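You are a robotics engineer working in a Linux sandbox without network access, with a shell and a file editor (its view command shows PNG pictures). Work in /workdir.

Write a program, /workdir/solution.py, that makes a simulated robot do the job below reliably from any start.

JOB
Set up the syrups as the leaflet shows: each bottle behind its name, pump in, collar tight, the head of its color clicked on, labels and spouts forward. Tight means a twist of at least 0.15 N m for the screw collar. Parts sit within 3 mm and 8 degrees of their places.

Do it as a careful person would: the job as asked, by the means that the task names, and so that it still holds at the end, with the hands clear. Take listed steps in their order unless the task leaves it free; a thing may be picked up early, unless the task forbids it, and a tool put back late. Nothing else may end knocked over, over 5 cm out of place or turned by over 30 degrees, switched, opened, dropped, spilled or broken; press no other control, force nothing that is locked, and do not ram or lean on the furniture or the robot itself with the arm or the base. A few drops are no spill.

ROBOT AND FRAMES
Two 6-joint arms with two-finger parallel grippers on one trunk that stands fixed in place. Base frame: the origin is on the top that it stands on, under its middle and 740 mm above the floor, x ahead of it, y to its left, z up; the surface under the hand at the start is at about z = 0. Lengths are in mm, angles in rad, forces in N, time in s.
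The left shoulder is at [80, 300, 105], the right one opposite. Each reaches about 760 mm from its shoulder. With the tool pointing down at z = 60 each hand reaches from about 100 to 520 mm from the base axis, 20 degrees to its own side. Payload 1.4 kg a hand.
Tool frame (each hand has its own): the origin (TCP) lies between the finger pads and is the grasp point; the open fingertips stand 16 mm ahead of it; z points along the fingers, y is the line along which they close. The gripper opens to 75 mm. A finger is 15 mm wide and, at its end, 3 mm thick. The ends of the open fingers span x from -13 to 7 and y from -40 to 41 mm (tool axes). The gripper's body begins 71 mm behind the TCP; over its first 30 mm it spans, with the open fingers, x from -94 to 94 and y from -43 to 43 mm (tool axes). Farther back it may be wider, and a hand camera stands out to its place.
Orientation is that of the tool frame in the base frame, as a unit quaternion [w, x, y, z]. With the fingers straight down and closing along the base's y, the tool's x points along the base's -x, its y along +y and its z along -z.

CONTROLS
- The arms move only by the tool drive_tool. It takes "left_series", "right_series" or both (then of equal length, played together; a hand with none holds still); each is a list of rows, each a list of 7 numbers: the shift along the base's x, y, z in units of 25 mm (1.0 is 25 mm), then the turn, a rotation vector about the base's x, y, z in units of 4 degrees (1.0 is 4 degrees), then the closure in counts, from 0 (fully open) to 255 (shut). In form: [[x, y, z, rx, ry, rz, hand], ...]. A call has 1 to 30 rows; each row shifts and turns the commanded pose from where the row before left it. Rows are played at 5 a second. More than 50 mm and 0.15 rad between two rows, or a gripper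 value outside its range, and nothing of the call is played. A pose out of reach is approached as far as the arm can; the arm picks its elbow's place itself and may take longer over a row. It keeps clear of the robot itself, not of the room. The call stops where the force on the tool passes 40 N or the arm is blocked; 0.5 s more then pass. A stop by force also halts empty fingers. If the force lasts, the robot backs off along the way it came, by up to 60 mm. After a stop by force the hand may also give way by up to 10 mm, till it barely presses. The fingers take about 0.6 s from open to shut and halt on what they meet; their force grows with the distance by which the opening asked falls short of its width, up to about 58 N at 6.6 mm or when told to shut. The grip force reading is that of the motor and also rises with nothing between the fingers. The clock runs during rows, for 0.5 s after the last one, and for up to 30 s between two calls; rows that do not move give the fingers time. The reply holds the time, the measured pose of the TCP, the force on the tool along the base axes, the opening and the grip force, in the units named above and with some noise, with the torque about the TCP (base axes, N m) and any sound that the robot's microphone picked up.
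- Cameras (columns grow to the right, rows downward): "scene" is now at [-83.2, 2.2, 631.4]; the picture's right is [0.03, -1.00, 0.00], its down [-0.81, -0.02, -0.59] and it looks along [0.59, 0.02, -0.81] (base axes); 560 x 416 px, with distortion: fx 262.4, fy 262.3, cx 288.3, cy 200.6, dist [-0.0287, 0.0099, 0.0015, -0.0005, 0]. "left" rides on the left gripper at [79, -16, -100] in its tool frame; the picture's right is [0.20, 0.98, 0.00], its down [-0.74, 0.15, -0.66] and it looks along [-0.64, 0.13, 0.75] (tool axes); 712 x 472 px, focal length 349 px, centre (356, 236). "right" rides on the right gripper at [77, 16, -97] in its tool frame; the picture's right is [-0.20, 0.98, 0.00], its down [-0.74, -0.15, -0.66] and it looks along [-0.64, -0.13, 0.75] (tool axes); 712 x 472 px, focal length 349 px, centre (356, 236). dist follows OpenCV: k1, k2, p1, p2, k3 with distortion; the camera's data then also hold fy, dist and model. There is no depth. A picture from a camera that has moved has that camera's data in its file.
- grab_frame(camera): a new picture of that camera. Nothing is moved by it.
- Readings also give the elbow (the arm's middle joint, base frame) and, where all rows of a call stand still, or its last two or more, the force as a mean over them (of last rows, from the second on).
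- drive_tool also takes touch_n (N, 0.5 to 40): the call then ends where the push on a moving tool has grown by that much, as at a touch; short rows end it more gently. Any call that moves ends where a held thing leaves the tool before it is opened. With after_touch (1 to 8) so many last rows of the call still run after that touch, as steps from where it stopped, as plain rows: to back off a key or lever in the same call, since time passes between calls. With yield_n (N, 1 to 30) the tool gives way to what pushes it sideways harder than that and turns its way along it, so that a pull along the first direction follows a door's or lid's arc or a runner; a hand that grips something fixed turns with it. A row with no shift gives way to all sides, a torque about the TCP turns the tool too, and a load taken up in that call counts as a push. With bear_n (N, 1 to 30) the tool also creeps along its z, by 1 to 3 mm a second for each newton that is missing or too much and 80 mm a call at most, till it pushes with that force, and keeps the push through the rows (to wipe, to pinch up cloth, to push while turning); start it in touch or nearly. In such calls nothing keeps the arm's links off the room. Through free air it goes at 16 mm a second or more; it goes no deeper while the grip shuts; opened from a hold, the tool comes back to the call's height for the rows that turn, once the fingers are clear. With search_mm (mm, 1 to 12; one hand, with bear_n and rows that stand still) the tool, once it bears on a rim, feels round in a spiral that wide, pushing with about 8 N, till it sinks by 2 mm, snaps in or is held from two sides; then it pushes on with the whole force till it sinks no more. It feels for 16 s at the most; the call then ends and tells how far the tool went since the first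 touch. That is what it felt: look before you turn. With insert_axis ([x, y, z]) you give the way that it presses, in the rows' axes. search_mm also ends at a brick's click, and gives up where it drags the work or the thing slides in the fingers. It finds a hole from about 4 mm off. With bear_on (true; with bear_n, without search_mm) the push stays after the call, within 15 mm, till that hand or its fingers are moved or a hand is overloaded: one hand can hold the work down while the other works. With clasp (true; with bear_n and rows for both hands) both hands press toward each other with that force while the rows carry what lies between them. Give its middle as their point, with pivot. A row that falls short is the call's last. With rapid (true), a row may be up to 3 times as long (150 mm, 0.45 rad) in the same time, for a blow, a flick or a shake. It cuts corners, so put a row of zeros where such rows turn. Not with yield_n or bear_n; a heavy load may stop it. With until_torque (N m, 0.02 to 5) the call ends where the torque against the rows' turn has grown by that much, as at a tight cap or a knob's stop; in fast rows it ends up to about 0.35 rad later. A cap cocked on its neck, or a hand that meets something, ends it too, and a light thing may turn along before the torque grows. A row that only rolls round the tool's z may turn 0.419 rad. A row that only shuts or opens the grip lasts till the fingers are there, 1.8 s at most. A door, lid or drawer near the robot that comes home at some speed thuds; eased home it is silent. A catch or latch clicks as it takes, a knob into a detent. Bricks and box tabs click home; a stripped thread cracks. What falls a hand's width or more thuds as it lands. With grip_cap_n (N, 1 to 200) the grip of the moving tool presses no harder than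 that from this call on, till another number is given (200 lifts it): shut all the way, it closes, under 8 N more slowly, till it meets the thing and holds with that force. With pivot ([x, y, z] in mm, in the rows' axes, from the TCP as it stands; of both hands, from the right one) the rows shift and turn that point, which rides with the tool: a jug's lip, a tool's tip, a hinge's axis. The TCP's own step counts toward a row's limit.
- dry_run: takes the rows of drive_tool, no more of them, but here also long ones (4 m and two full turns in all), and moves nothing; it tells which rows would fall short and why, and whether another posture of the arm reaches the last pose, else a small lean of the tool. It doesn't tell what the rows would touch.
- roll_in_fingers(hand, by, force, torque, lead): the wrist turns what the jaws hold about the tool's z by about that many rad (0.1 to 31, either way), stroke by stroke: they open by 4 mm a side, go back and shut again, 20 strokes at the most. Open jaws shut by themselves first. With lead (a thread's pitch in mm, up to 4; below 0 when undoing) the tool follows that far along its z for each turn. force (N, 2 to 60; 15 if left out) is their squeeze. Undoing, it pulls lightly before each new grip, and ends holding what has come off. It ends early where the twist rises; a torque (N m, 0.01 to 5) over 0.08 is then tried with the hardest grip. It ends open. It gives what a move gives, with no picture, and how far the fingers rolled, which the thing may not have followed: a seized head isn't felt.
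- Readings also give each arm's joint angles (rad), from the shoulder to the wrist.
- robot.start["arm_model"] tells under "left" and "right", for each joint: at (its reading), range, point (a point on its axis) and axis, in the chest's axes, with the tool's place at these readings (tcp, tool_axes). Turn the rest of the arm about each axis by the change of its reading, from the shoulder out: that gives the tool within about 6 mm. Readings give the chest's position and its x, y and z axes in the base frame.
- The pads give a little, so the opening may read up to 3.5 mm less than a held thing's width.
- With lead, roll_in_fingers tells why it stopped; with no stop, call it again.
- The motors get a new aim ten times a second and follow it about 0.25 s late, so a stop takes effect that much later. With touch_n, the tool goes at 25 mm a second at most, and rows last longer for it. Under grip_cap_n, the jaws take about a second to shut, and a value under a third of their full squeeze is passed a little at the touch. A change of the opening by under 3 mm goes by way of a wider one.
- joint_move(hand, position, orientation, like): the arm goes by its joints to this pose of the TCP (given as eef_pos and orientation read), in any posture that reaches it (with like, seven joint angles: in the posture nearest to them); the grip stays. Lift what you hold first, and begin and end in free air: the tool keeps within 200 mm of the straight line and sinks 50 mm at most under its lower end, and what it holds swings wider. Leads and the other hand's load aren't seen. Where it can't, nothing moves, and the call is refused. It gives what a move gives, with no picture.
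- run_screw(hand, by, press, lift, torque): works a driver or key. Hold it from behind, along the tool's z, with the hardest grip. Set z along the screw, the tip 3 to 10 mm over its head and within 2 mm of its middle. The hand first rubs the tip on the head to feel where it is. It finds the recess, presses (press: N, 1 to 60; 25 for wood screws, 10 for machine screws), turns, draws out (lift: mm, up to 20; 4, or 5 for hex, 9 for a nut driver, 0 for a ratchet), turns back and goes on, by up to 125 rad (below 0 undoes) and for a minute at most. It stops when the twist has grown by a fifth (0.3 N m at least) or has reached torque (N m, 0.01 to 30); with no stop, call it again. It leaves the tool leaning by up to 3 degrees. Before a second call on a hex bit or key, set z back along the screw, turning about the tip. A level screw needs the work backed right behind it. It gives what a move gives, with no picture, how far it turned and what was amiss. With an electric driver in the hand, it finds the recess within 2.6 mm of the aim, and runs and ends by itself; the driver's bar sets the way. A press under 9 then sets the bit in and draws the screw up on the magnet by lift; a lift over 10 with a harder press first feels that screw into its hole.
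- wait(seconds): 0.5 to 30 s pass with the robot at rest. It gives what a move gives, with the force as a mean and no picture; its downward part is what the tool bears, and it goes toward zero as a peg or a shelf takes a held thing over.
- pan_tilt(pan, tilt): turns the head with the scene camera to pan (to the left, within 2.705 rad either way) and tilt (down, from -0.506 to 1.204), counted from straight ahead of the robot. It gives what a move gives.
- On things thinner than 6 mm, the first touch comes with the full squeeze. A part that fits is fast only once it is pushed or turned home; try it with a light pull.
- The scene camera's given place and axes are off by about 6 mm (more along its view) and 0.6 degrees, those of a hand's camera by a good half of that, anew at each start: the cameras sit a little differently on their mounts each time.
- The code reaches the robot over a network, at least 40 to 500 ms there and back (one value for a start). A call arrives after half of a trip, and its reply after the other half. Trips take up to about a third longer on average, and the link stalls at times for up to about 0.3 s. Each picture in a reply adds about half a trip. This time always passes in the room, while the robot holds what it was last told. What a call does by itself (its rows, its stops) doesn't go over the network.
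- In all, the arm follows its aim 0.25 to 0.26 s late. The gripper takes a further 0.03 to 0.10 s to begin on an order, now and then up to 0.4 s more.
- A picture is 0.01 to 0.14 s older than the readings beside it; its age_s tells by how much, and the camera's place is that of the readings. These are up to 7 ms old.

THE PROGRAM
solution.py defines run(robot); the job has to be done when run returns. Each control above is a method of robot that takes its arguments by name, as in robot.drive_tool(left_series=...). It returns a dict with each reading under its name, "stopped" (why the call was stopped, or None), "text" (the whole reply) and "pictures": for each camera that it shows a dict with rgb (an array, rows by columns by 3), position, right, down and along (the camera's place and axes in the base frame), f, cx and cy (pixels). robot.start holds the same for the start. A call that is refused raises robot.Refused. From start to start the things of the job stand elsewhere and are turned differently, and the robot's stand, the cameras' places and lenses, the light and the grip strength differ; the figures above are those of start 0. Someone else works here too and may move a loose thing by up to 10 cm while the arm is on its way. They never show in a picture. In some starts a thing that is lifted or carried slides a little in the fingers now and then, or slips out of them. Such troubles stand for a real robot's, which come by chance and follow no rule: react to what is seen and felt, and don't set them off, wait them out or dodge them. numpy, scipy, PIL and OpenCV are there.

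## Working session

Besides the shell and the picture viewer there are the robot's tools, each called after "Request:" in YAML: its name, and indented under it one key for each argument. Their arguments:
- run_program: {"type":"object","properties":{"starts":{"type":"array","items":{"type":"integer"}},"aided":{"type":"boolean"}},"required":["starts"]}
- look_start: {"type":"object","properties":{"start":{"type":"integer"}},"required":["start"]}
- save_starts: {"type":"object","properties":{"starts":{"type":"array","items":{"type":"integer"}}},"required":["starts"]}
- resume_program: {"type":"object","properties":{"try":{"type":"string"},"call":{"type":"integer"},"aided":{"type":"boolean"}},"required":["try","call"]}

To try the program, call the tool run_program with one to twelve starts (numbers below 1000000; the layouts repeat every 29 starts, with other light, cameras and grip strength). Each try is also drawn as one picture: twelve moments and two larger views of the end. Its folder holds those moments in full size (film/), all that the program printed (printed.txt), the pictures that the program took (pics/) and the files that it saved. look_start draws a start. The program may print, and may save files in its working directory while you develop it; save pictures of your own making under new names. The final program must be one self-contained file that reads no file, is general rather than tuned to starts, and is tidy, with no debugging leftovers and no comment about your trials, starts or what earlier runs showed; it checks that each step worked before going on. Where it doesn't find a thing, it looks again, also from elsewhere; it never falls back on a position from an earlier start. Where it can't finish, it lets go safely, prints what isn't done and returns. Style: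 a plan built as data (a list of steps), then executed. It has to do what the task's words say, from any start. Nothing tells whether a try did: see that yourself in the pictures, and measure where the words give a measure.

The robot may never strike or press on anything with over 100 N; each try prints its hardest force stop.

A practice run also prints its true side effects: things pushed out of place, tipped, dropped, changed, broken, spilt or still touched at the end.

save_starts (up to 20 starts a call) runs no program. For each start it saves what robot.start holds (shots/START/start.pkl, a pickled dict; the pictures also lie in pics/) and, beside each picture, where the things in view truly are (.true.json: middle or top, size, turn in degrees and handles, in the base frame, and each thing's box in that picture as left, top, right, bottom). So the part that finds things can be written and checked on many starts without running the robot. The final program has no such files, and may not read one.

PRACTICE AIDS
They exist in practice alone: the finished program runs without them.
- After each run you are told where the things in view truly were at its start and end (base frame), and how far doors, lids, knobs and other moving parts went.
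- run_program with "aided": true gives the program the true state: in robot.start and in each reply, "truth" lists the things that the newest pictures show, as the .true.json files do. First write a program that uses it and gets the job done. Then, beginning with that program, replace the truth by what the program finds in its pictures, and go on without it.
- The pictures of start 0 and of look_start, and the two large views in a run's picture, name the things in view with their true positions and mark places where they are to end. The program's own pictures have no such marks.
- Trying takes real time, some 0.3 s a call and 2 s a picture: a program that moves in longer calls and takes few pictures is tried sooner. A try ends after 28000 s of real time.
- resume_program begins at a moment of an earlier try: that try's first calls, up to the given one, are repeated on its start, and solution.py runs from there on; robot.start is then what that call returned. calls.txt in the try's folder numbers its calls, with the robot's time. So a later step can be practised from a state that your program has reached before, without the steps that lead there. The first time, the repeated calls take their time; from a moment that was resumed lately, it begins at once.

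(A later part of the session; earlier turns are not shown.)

Request:
run_program:
  starts: [0]
  aided: true

```text
start 0: the program ran to its end; ended at 33 s after 27 calls; force stops 1, the hardest at 46 N; side effects: none; picture: runs/004_start0/film.png
truly, at the start (base frame, mm): lemon syrup bottle middle [402.0, 411.0, 78.0], turned -87.0 degrees; syrup pump middle [476.0, -253.0, 94.0], turned -61.0 degrees; raspberry syrup bottle middle [473.0, 334.0, 78.0], turned -112.0 degrees; syrup pump middle [501.0, -296.0, 94.0], turned -61.0 degrees; mint syrup bottle middle [447.0, 219.0, 78.0], turned -87.0 degrees; syrup pump middle [525.0, -340.0, 94.0], turned -61.0 degrees; lavender syrup bottle middle [332.0, 252.0, 78.0], turned 129.0 degrees; syrup pump middle [550.0, -383.0, 94.0], turned -61.0 degrees; screw collar middle [215.0, -112.0, 10.0], turned -125.0 degrees; pump head middle [160.0, 4.0, 12.0], turned -93.0 degrees; screw collar middle [429.0, -160.0, 10.0], turned -122.0 degrees; pump head middle [173.0, 114.0, 12.0], turned 135.0 degrees; screw collar middle [380.0, -304.0, 10.0], turned -56.0 degrees; pump head middle [205.0, -181.0, 12.0], turned 3.0 degrees; screw collar middle [313.0, -440.0, 10.0], turned -109.0 degrees; pump head middle [223.0, 26.0, 12.0], turned 6.0 degrees
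truly, at the end (base frame, mm): lemon syrup bottle middle [402.0, 411.0, 78.0], turned -87.0 degrees; syrup pump middle [494.0, -297.0, 94.0], turned -61.0 degrees; raspberry syrup bottle middle [473.0, 334.0, 78.0], turned -112.0 degrees; syrup pump middle [518.0, -341.0, 94.0], turned -62.0 degrees; mint syrup bottle middle [447.0, 219.0, 78.0], turned -87.0 degrees; syrup pump middle [542.0, -384.0, 94.0], turned -62.0 degrees; lavender syrup bottle middle [332.0, 252.0, 78.0], turned 129.0 degrees; syrup pump middle [567.0, -428.0, 94.0], turned -62.0 degrees; screw collar middle [215.0, -112.0, 10.0], turned -125.0 degrees; pump head middle [160.0, 4.0, 12.0], turned -93.0 degrees; screw collar middle [429.0, -160.0, 10.0], turned -122.0 degrees; pump head middle [173.0, 114.0, 12.0], turned 135.0 degrees; screw collar middle [380.0, -304.0, 10.0], turned -56.0 degrees; pump head middle [205.0, -181.0, 12.0], turned 3.0 degrees; screw collar middle [313.0, -440.0, 10.0], turned -109.0 degrees; pump head middle [223.0, 26.0, 12.0], turned 6.0 degrees
entre': [160.0, 4.0, 12.0], 'size': [26.0, 54.0, 24.0], 'yaw': -93.0, 'tilt': 0, 'foot_top_z': [0.0, 24.0]}, {'name': 'screw collar', 'centre': [429.0, -160.0, 10.0], 'size': [36.0, 36.0, 20.0], 'yaw': -122.0, 'tilt': 0, 'foot_top_z': [0.0, 20.0]}, {'name': 'pump head', 'centre': [173.0, 114.0, 12.0], 'size': [26.0, 54.0, 24.0], 'yaw': 135.0, 'tilt': 0, 'foot_top_z': [0.0, 24.0]}, {'name': 'screw collar', 'centre': [380.0, -304.0, 10.0], 'size': [36.0, 36.0, 20.0], 'yaw': -56.0, 'tilt': 0, 'foot_top_z': [0.0, 20.0]}, {'name': 'pump head', 'centre': [205.0, -181.0, 12.0], 'size': [26.0, 54.0, 24.0], 'yaw': 3.0, 'tilt': 0, 'foot_top_z': [0.0, 24.0]}, {'name': 'screw collar', 'centre': [313.0, -440.0, 10.0], 'size': [36.0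, 36.0, 20.0], 'yaw': -109.0, 'tilt': 0, 'foot_top_z': [0.0, 20.0]}, {'name': 'pump head', 'centre': [223.0, 26.0, 12.0], 'size': [26.0, 54.0, 24.0], 'yaw': 6.0, 'tilt': 0, 'foot_top_z': [0.0, 24.0]}]}
move right [480. -80. 230.] real 1.2 9.1 None [  -2.3   -2.9 -120.3] [ 0.1  0.2 -1.1] [-4.7, -2.5, -0.9] []
pic right 1.1 None
move right [480.  20. 230.] real 1.1 10.9 None [   1.1    3.8 -116. ] [ 1.5 -1.4  1.2] [-6.2, -6.1, -1.9] []
pic right 1.0 None
move right [480. 110. 230.] real 1.1 12.7 None [   4.    -9.4 -113. ] [ 2.5 -2.1 -0.3] [-3.0, -2.9, 0.4] []
pic right 1.4 None
move right [480.  90. 130.] real 1.2 14.6 None [  -8.8  -21.9 -123.4] [-1.4  1.2 -1.4] [5.3, 6.5, 0.5] []
pic right 1.2 None
move right [470. -60. 120.] real 1.9 16.7 None [ 18.7  38.1 -88.8] [16.8 -5.4 -2.5] [-1.2, 12.5, 12.7] []
pic right 1.2 None
move right [330.   0. 120.] real 1.8 19.2 None [  88.8   -6.9 -103.4] [  1.6 -22.6  -5.8] [16.0, -12.4, 21.0] []
pic right 1.4 None
move right [ 215. -112.   50.] real 1.2 21.1 stopped in row 4 (right hand): the force on the tool passed its limit at 46 N (the readings are from after the stop); the commanded pose is now the measured one [198.  101.3 -28.3] [  8.  -32.6  -0.5] [-5.1, -2.7, 16.0] []
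pic right 1.0 None
move right [223.  26.  50.] real 1.4 23.1 None [189.5  -8.2 -18.2] [-20.2 -30.3   9.5] [-1.6, -25.1, 25.6] []
pic right 1.1 None
move right [ 380. -250.  200.] real 2.3 26.6 None [184.3  98.  -47.4] [  1.9 -28.7  -0.4] [0.5, -1.0, -3.2] []
pic right 1.5 None
move right [ 440. -320.  190.] real 2.1 28.8 None [178.2 114.3 -41.5] [ 22.3 -20.3  -1. ] [-10.6, 7.4, 8.1] []
pic right 1.3 None
move right [ 250. -450.  300.] real 3.7 32.4 None [198.8 101.1 -37.2] [-17.4 -27.    0.3] [-3.7, 0.5, -3.2] []
pic scene 1.6 None
```

```bash
cd /workdir; cut -c1-700 runs/004_start0/printed.txt | head -40; cat runs/004_start0/calls.txt | cut -c1-300 | head; ls runs/004_start0 runs/004_start0/*/ | head -80
```

```text
move right [ 309. -297.  300.] real 1.1 1.3 None [ 2.300e+00  1.000e-01 -1.207e+02] [ 0.3 -1.  -0.5] [-4.8, 0.8, -4.3] []
clock: 1.3
left_eef_pos: [399.8, 297.3, 122.5]
left_orientation: [0.004, -0.003, 1.0, -0.003]
left_force: [-1.0, 0.0, 0.7]
left_ft_torque: [0.02, 0.01, 0.0]
left_gripper_width: 75.2
left_finger_force: 0.0
left_joint angles: [0.005, 0.431, 0.0, 1.309, 1.395, 1.566, 0.012]
left_elbow: [188.4, 296.1, 344.0]
right_eef_pos: [311.3, -296.9, 179.3]
right_orientation: [0.009, 0.004, 1.0, 0.003]
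right_force: [-4.8, 0.8, -4.3]
right_ft_torque: [0.01, -0.06, 0.0]
right_gripper_width: 75.0
right_finger_force: 0.0
right_joint angles: [0.005, 0.093, 0.0, 1.51, 1.524, 1.564, 0.014]
right_elbow: [101.5, -300.9, 368.2]
right hand out of reach, approached as far as the arm can: row 3 (row 3: joint 4 at its end (1 is at the shoulder); short by 31.0 mm and 0.0 rad)
right joints allow a turn about the tool's z of: [2.094, -2.094]
chest position: [-0.1, 0.0, 105.0]
chest axes: [[1.0, 0.0, 0.0], [0.0, 1.0, 0.0], [0.0, 0.0, 1.0]]
head pan, tilt: [0.028, 0.937]
{'stopped': None, 'clock': 1.3, 'left_eef_pos': [399.8, 297.3, 122.5], 'left_orientation': [0.004, -0.003, 1.0, -0.003], 'left_force': [-1.0, 0.0, 0.7], 'left_ft_torque': [0.02, 0.01, 0.0], 'left_gripper_width': 75.2, 'left_finger_force': 0.0, 'left_joint angles': [0.005, 0.431, 0.0, 1.309, 1.395, 1.566, 0.012], 'left_elbow': [188.4, 296.1, 344.0], 'right_eef_pos': [311.3, -296.9, 179.3], 'right_orientation': [0.009, 0.004, 1.0, 0.003], 'right_force': [-4.8, 0.8, -4.3], 'right_ft_torque': [0.01, -0.06, 0.0], 'right_gripper_width': 75.0, 'right_finger_force': 0.0, 'right_joint angles': [0.005, 0.093, 0.0, 1.51, 1.524, 1.564, 0.014], 'right_elbow': [101.5, -300.9, 368.2], 'right hand out of re
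move left [400. 297. 300.] real 0.9 2.5 None [   1.9    0.5 -144.4] [-0.5 -1.1  0.5] [-7.7, -0.9, -4.1] []
move left [250. 450. 300.] real 1.6 4.7 None [   1.3   -0.8 -144.4] [0.  0.  0.6] [3.6, 2.8, 2.8] []
move right [380. -60. 260.] real 1.7 7.0 None [  -7.    -1.  -121.1] [0.2 1.1 0.8] [-4.5, -3.5, -2.7] []
pic right 1.7 None
taken
{'stopped': None, 'taken': '', 'truth': [{'name': 'lemon syrup bottle', 'centre': [402.0, 411.0, 78.0], 'size': [52.0, 52.0, 155.0], 'yaw': -87.0, 'tilt': 0, 'foot_top_z': [0.0, 155.0]}, {'name': 'syrup pump', 'centre': [476.0, -253.0, 94.0], 'size': [26.0, 26.0, 170.0], 'yaw': -61.0, 'tilt': 0, 'foot_top_z': [9.0, 179.0]}, {'name': 'raspberry syrup bottle', 'centre': [473.0, 334.0, 78.0], 'size': [52.0, 52.0, 155.0], 'yaw': -112.0, 'tilt': 0, 'foot_top_z': [0.0, 155.0]}, {'name': 'syrup pump', 'centre': [501.0, -296.0, 94.0], 'size': [26.0, 26.0, 170.0], 'yaw': -61.0, 'tilt': 0, 'foot_top_z': [9.0, 179.0]}, {'name': 'mint syrup bottle', 'centre': [447.0, 219.0, 78.0], 'size': [52.0, 52.0, 1
move right [480. -80. 230.] real 1.2 9.1 None [  -2.3   -2.9 -120.3] [ 0.1  0.2 -1.1] [-4.7, -2.5, -0.9] []
pic right 1.1 None
move right [480.  20. 230.] real 1.1 10.9 None [   1.1    3.8 -116. ] [ 1.5 -1.4  1.2] [-6.2, -6.1, -1.9] []
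pic right 1.0 None
move right [480. 110. 230.] real 1.1 12.7 None [   4.    -9.4 -113. ] [ 2.5 -2.1 -0.3] [-3.0, -2.9, 0.4] []
pic right 1.4 None
move right [480.  90. 130.] real 1.2 14.6 None [  -8.8  -21.9 -123.4] [-1.4  1.2 -1.4] [5.3, 6.5, 0.5] []
pic right 1.2 None
move right [470. -60. 120.] real 1.9 16.7 None [ 18.7  38.1 -88.8] [16.8 -5.4 -2.5] [-1.2, 12.5, 12.7] []
pic right 1.2 None
1 1.3 s drive_tool
2 2.5 s drive_tool
3 4.7 s drive_tool
4 7.0 s drive_tool
5 7.3 s grab_frame
6 9.1 s drive_tool
7 9.4 s grab_frame
8 10.9 s drive_tool
9 11.2 s grab_frame
10 12.7 s drive_tool
runs/004_start0:
calls.txt
film
film.png
log.pkl
pics
printed.txt
solution.py

runs/004_start0/film/:
00_0s.png
01_7s.png
02_7s.png
03_13s.png
04_19s.png
05_19s.png
06_27s.png
07_27s.png
08_32s.png
09_33s.png
10_33s.png
11_33s.png

runs/004_start0/pics/:
000_left.json
000_left.png
000_right.json
000_right.png
000_scene.json
000_scene.png
006_right.json
006_right.png
008_right.json
008_right.png
010_right.json
010_right.png
013_right.json
013_right.png
015_right.json
015_right.png
017_right.json
017_right.png
020_right.json
020_right.png
022_right.json
022_right.png
024_right.json
024_right.png
027_right.json
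027_right.png
029_right.json
029_right.png
032_scene.json
032_scene.png
```

View /workdir/runs/004_start0/film.png

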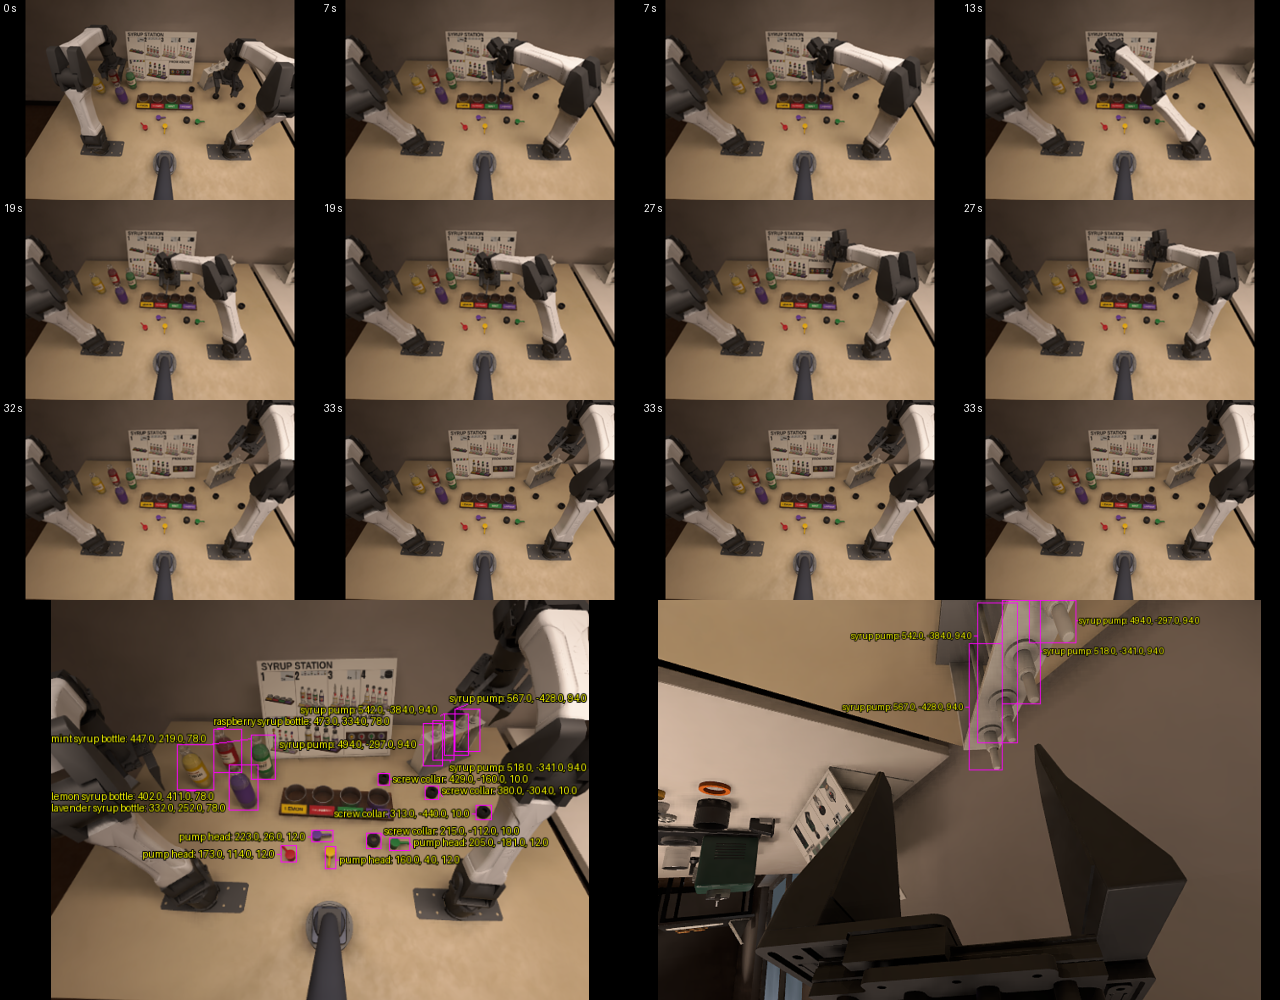

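```bash
cd /workdir; cat > tmp/mk.py <<'E'
import sys, numpy as np
from PIL import Image, ImageDraw
# usage: mk.py out cols scale files...
out,cols,sc=sys.argv[1],int(sys.argv[2]),float(sys.argv[3])
ims=[]
for f in sys.argv[4:]:
    im=Image.open(f).convert('RGB')
    if 'scene' not in f and 'film' not in f and 'pics' in f: im=im.rotate(180)
    im=im.resize((int(im.width*sc),int(im.height*sc)),Image.LANCZOS)
    ImageDraw.Draw(im).text((3,3),f.split('/')[-1],fill=(255,255,0))
    ims.append(im)
w=max(i.width for i in ims);h=max(i.height for i in ims)
M=Image.new('RGB',(w*cols,h*((len(ims)+cols-1)//cols)))
for k,i in enumerate(ims): M.paste(i,(w*(k%cols),h*(k//cols)))
M.save(out)
E
python3 tmp/mk.py tmp/a.png 2 1 runs/004_start0/pics/0{06,08,10,13,15,17}_right.png
```

```text
(no output)
```

View /workdir/tmp/a.png

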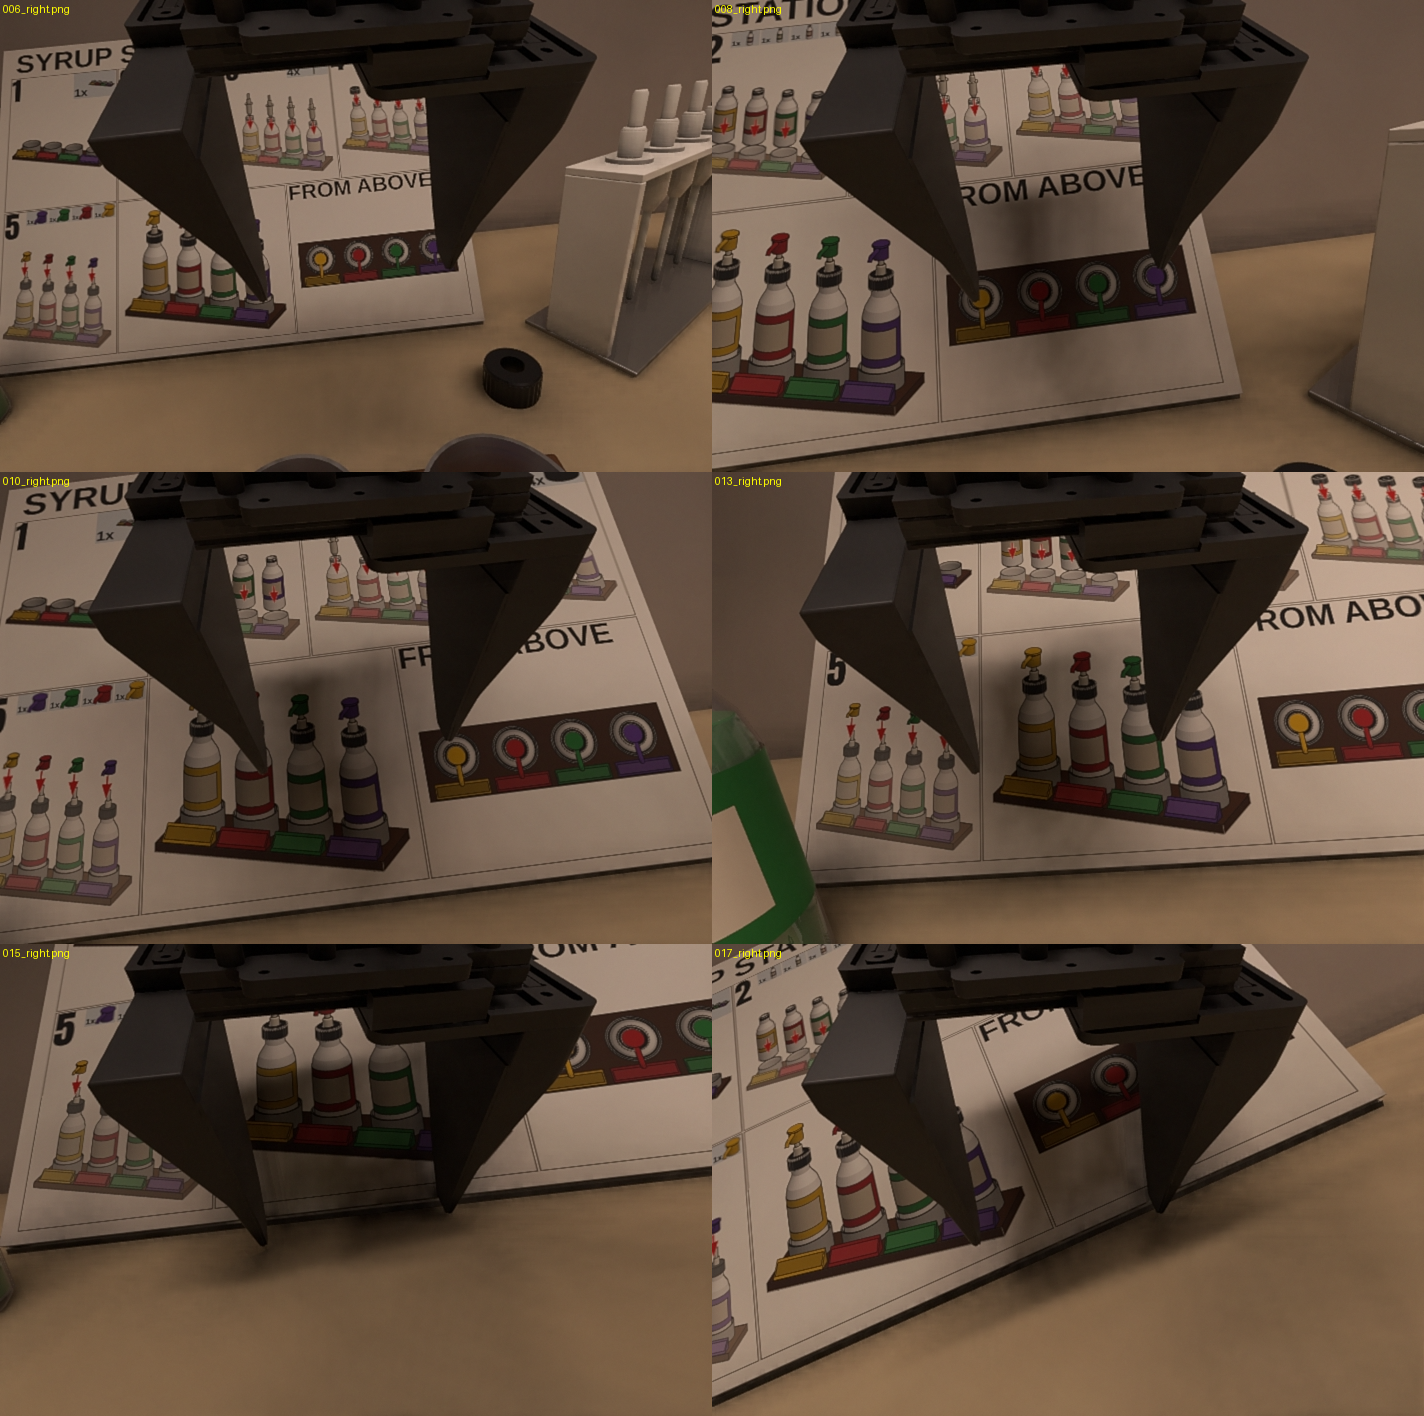

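```bash
cd /workdir; mkdir -p dev; cat > dev/kin.py <<'E'
import numpy as np, time, pickle
from scipy.spatial.transform import Rotation as Rot
def q2R(q): return Rot.from_quat([q[1],q[2],q[3],q[0]]).as_matrix()
def Rx(a): c,s=np.cos(a),np.sin(a); return np.array([[1,0,0],[0,c,-s],[0,s,c]])
def Ry(a): c,s=np.cos(a),np.sin(a); return np.array([[c,0,s],[0,1,0],[-s,0,c]])
def Rz(a): c,s=np.cos(a),np.sin(a); return np.array([[c,-s,0],[s,c,0],[0,0,1]])
def rv(R): return Rot.from_matrix(R).as_rotvec()
def ex(v): return Rot.from_rotvec(v).as_matrix()
D=np.pi/180
def ori(yaw,tilt=0,roll=0):
    "fingers lean by tilt toward heading yaw"
    return Rz(yaw*D)@Ry(np.pi-tilt*D)@Rz(roll*D)
BASE={'left':np.array([60.,300,105]),'right':np.array([60.,-300,105])}
LO=np.array([-2.58,-1.536,0.035,-1.536,-1.536,-2.059]); HI=np.array([2.58,2.059,3.054,1.536,1.536,2.059])
L1,L2A,L2B,L3,L4,OFF=264.,245.,60.,74.,166.3,44.
def chain(h,q):
    A=Rz(q[0]); p1=BASE[h]+A@[20,0,0]
    B=A@Ry(q[1]); p2=p1+B@[0,0,L1]
    C=B@Ry(q[2]); p3=p2+C@[-L2B,0,L2A]
    E=C@Ry(q[3]); p4=p3+E@[0,0,L3]
    F=E@Rx(q[4]); G=F@Rz(q[5]); p=p4+G@[OFF,0,L4]
    return p,G,[BASE[h],p1,p2,p3,p4,p4],[A[:,2],A[:,1],A[:,1],A[:,1],E[:,0],F[:,2]]
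def fk(h,q): return chain(h,q)[:2]
def ik(h,p,R):
    w=p-R@[OFF,0,L4]-BASE[h]
    q0=np.arctan2(w[1],w[0]); M=Rz(-q0)@R
    q4=-np.arcsin(np.clip(M[1,2],-1,1)); phi=np.arctan2(M[0,2],M[2,2]); q5=np.arctan2(M[1,0],M[1,1])
    if phi<-0.5: phi+=2*np.pi
    r=np.hypot(w[0],w[1])-20-L3*np.sin(phi); z=w[2]-L3*np.cos(phi)
    L2=np.hypot(L2A,L2B); c=(r*r+z*z-L1*L1-L2*L2)/(2*L1*L2)
    if abs(c)>0.995: return None
    e=np.arccos(c); q1=np.arctan2(r,z)-np.arctan2(L2*np.sin(e),L1+L2*np.cos(e)); q2=e+np.arctan2(L2B,L2A)
    return np.array([q0,q1,q2,phi-q1-q2,q4,q5])
def margin(q): return -1 if q is None else min((q-LO).min(),(HI-q).min())
def readq(h,r):
    a=r[h+'_joint angles']; s=1 if h=='right' else -1
    return np.array([s*a[0],a[1],a[3],a[4],s*(a[5]-np.pi/2),s*a[6]])
E
cat > tmp/t.py <<'E'
exec(open('dev/kin.py').read())
np.set_printoptions(precision=4,suppress=True,linewidth=200)
for s in (0,1,5,8,17):
    d=pickle.load(open(f'shots/{s}/start.pkl','rb'))
    for h in ('left','right'):
        m=d['arm_model'][h]
        q=readq(h,{h+'_joint angles':m['at']})
        p,R=fk(h,q); pr=np.array(d[h+'_eef_pos']);Rr=q2R(d[h+'_orientation'])
        c=d['pictures'][h]; Rc=np.array([c['right'],c['down'],c['along']]).T
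        print(s,h,p-pr,rv(R@Rr.T),ik(h,pr,Rr)-q,'cam',R.T@(c['position']-p),rv(R.T@Rc))
print('min tilt (heading radial) for r,z')
for z in (12,100,145,165,200,230,290,335):
    row=[]
    for r in range(150,651,50):
        ok=[t for t in range(-30,100) if margin(ik('right',np.array([60.+r,-300,z]),ori(0,t)))>0.04]
        row.append(f'{r}:{ok[0]}..{ok[-1]}' if ok else f'{r}:--')
    print(z,' '.join(row))
E
python3 tmp/t.py
```

```text
0 left [ 0.035  -0.2801 -0.2571] [ 0.0002  0.     -0.0009] [ 0.0009 -0.0001 -0.0009  0.001   0.0002  0.    ] cam [ 78.3596 -16.5375 -99.6888] [-0.6017 -0.4872  1.3027]
0 right [-0.0245  0.1881 -0.001 ] [ 0.0012 -0.002  -0.0002] [ 0.0001  0.0019 -0.0017  0.0018  0.0012 -0.0001] cam [ 76.9416  17.1836 -97.4919] [-0.5171 -0.6318  1.6888]
1 left [-0.0232  0.0961  0.2258] [ 0.0003 -0.0012  0.0009] [-0.0001  0.0012 -0.0007  0.0005  0.0006  0.0008] cam [ 79.2197 -16.7839 -99.66  ] [-0.6    -0.4883  1.3046]
1 right [0.0248 0.1996 0.1274] [ 0.0007  0.0007 -0.0016] [-0.     -0.0009  0.0017 -0.0015  0.0007 -0.0016] cam [ 77.6578  16.4216 -99.9289] [-0.5155 -0.633   1.6908]
5 left [ 0.0802 -0.081  -0.1549] [-0.0006 -0.0004  0.0016] [-0.0002  0.0001 -0.0007  0.001  -0.0006  0.0013] cam [ 79.6047 -16.6111 -99.6214] [-0.5987 -0.487   1.3029]
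5 right [-0.0989 -0.0334  0.0282] [-0.0016 -0.     -0.0004] [-0.0002  0.0013 -0.0018  0.0016 -0.0012 -0.0006] cam [ 78.5364  15.2205 -99.7001] [-0.5139 -0.6319  1.6891]
8 left [ 0.162   0.0619 -0.133 ] [ 0.0002 -0.0001 -0.0017] [ 0.0001 -0.0005  0.0003  0.0004  0.0001 -0.0016] cam [ 79.5363 -16.0567 -99.5011] [-0.6008 -0.4877  1.3019]
8 right [-0.1449  0.0409 -0.082 ] [ 0.0009  0.0013 -0.001 ] [ 0.0003 -0.001   0.0005 -0.0011 -0.0001 -0.0008] cam [ 78.9234  14.7375 -99.7846] [-0.5164 -0.6324  1.6883]
17 left [-0.1489  0.0108  0.068 ] [-0.001   0.     -0.0003] [-0.0004  0.0006 -0.0006 -0.     -0.001  -0.0007] cam [ 78.5481 -15.9589 -99.75  ] [-0.6006 -0.4876  1.3032]
17 right [ 0.0444 -0.0179 -0.0516] [-0.0011  0.0003 -0.0011] [-0.0005  0.0003 -0.0006  0.0009 -0.0009 -0.0016] cam [ 80.4312  17.1863 -99.8703] [-0.5159 -0.6321  1.6894]
min tilt (heading radial) for r,z
12 150:-30..49 200:-30..50 250:-30..56 300:-28..64 350:-20..77 400:-12..80 450:-3..84 500:8..88 550:19..92 600:31..98 650:42..99
100 150:-25..58 200:-21..70 250:-17..76 300:-12..79 350:-6..91 400:0..93 450:7..95 500:16..97 550:27..99 600:38..99 650:49..99
145 150:-5..65 200:-7..75 250:-6..87 300:-3..89 350:2..99 400:7..99 450:13..99 500:22..99 550:32..99 600:42..99 650:53..99
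165 150:3..68 200:-1..78 250:-1..92 300:2..93 350:5..99 400:10..99 450:16..99 500:25..99 550:35..99 600:45..99 650:55..99
200 150:15..74 200:10..84 250:8..99 300:9..99 350:12..99 400:16..99 450:22..99 500:30..99 550:40..99 600:49..99 650:59..99
230 150:24..75 200:18..89 250:16..99 300:16..99 350:18..99 400:22..99 450:27..99 500:35..99 550:44..99 600:53..99 650:63..99
290 150:39..75 200:33..99 250:29..99 300:29..99 350:30..99 400:33..99 450:38..99 500:45..99 550:54..99 600:62..99 650:72..99
335 150:48..75 200:42..99 250:39..99 300:38..99 350:39..99 400:41..99 450:47..99 500:54..99 550:61..99 600:69..99 650:79..99
```

```bash
cd /workdir; cat > dev/x0.py <<'E'
class Bot:
    def __init__(s,robot):
        s.r=robot; s.last=robot.start; s.log=[('start',robot.start)]
        s.cmd={h:[np.array(s.last[h+'_eef_pos']),q2R(s.last[h+'_orientation'])] for h in('left','right')}
        s.g={'left':0,'right':0}
    def pose(s,h): return np.array(s.last[h+'_eef_pos']),q2R(s.last[h+'_orientation'])
    def play(s,h,poses,quiet=False,**kw):
        for k in range(0,len(poses),30):
            rows=[];p0,R0=s.cmd[h]
            for p,R in poses[k:k+30]:
                rows.append([*map(float,(p-p0)/25),*map(float,rv(R@R0.T)/D/4),s.g[h]]);p0,R0=p,R
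            t=time.time()
            r=s.last=s.r.drive_tool(**{h+'_series':rows},**kw)
            s.cmd[h]=[p0,R0]; s.log.append(('move',h,p0,R0,r))
            pm,Rm=s.pose(h)
            extra=[l for l in r['text'].split('\n') if not l.startswith(('left_','right_','clock','chest','head pan'))and 'allow a turn' not in l]
            if not quiet or extra: print(len(s.log)-1,h,np.round(p0,1),'t',r['clock'],'err',np.round(pm-p0,1),np.round(rv(Rm@R0.T)/D,1),'F',r[h+'_force'],'T',r[h+'_ft_torque'],'w',r[h+'_gripper_width'],r[h+'_finger_force'],extra)
            if r['stopped']:
                s.cmd[h]=[pm,Rm]; break
        return r
    def line(s,h,p,R=None,step=30,hold=0,**kw):
        p=np.array(p,float);p0,R0=s.cmd[h]
        if R is None: R=R0
        v=rv(R@R0.T); n=int(max(1,np.ceil(np.linalg.norm(p-p0)/step),np.ceil(np.linalg.norm(v)/(0.004*step))))
        poses=[(p0+(p-p0)*k/n,ex(v*k/n)@R0) for k in range(1,n+1)]
        for a in poses: assert margin(ik(h,*a))>0.0,(h,a[0],ik(h,*a))
        return s.play(h,poses+[poses[-1]]*hold,**kw)
    def swing(s,h,p,R,**kw):
        q0=ik(h,*s.cmd[h]);q1=ik(h,np.array(p,float),R); assert margin(q1)>0,(p,q1)
        for n in range(1,200):
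            poses=[fk(h,q0+(q1-q0)*k/n) for k in range(n+1)]
            if all(np.linalg.norm(a[0]-b[0])<35 and np.linalg.norm(rv(a[1]@b[1].T))<0.13 for a,b in zip(poses,poses[1:])): break
        return s.play(h,poses[1:]+[poses[-1]],**kw)
    def grip(s,h,g,n=3,**kw):
        s.g[h]=g; return s.play(h,[tuple(s.cmd[h])]*n,**kw)
    def pic(s,c):
        r=s.r.grab_frame(camera=c); s.log.append(('pic',c,r,s.last)); return r
    def save(s): pickle.dump(s.log,open('log.pkl','wb'))
def head(h,p): return np.degrees(np.arctan2(p[1]-BASE[h][1],p[0]-BASE[h][0]))
def run(robot):
    np.set_printoptions(suppress=True,linewidth=200)
    b=Bot(robot)
    try: main(b)
    finally: b.save()
E
cat > dev/e1.py <<'E'
def main(b):
    rng=np.random.default_rng(1)
    for h in ('left','right'):
        p=b.cmd[h][0]
        b.line(h,[p[0],p[1],150],ori(0,6)); b.line(h,[p[0],p[1],240],ori(0,28))
    b.swing('left',[150,560,240],ori(70,25))
    b.swing('right',[150,-560,240],ori(-70,25))
    b.pic('scene')
    for h,s in (('right',-1),('left',1)):
        for (p,yaw,tilt,roll) in [((280,0,200),50,15,0),((300,0,150),0,0,0),((280,0,100),0,0,0),((280,50*s,100),25,0,0),((300,100*s,120),50,0,0),((250,0,120),0,20,0),((330,0,200),20,25,0),((330,0,230),45,25,45),((330,0,300),45,42,30),((350,0,170),45,15,60),((350,-60*s,170),45,25,60),((200,0,100),0,10,0),((200,0,150),20,15,0),((300,-60*s,100),-20,0,0),((300,0,150),0,0,0)]:
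            R=ori(-s*yaw,tilt,-s*roll)
            if margin(ik(h,np.array(p,float),R))<0.01: print('skip',p,ik(h,np.array(p,float),R)); continue
            b.swing(h,p,R); b.pic(h)
        b.swing(h,(280,0,240),ori(-s*50,25))
        b.swing(h,[150,560*s,240],ori(70*s,25))
E
cat dev/kin.py dev/x0.py dev/e1.py > solution.py
```

```text
(no output)
```

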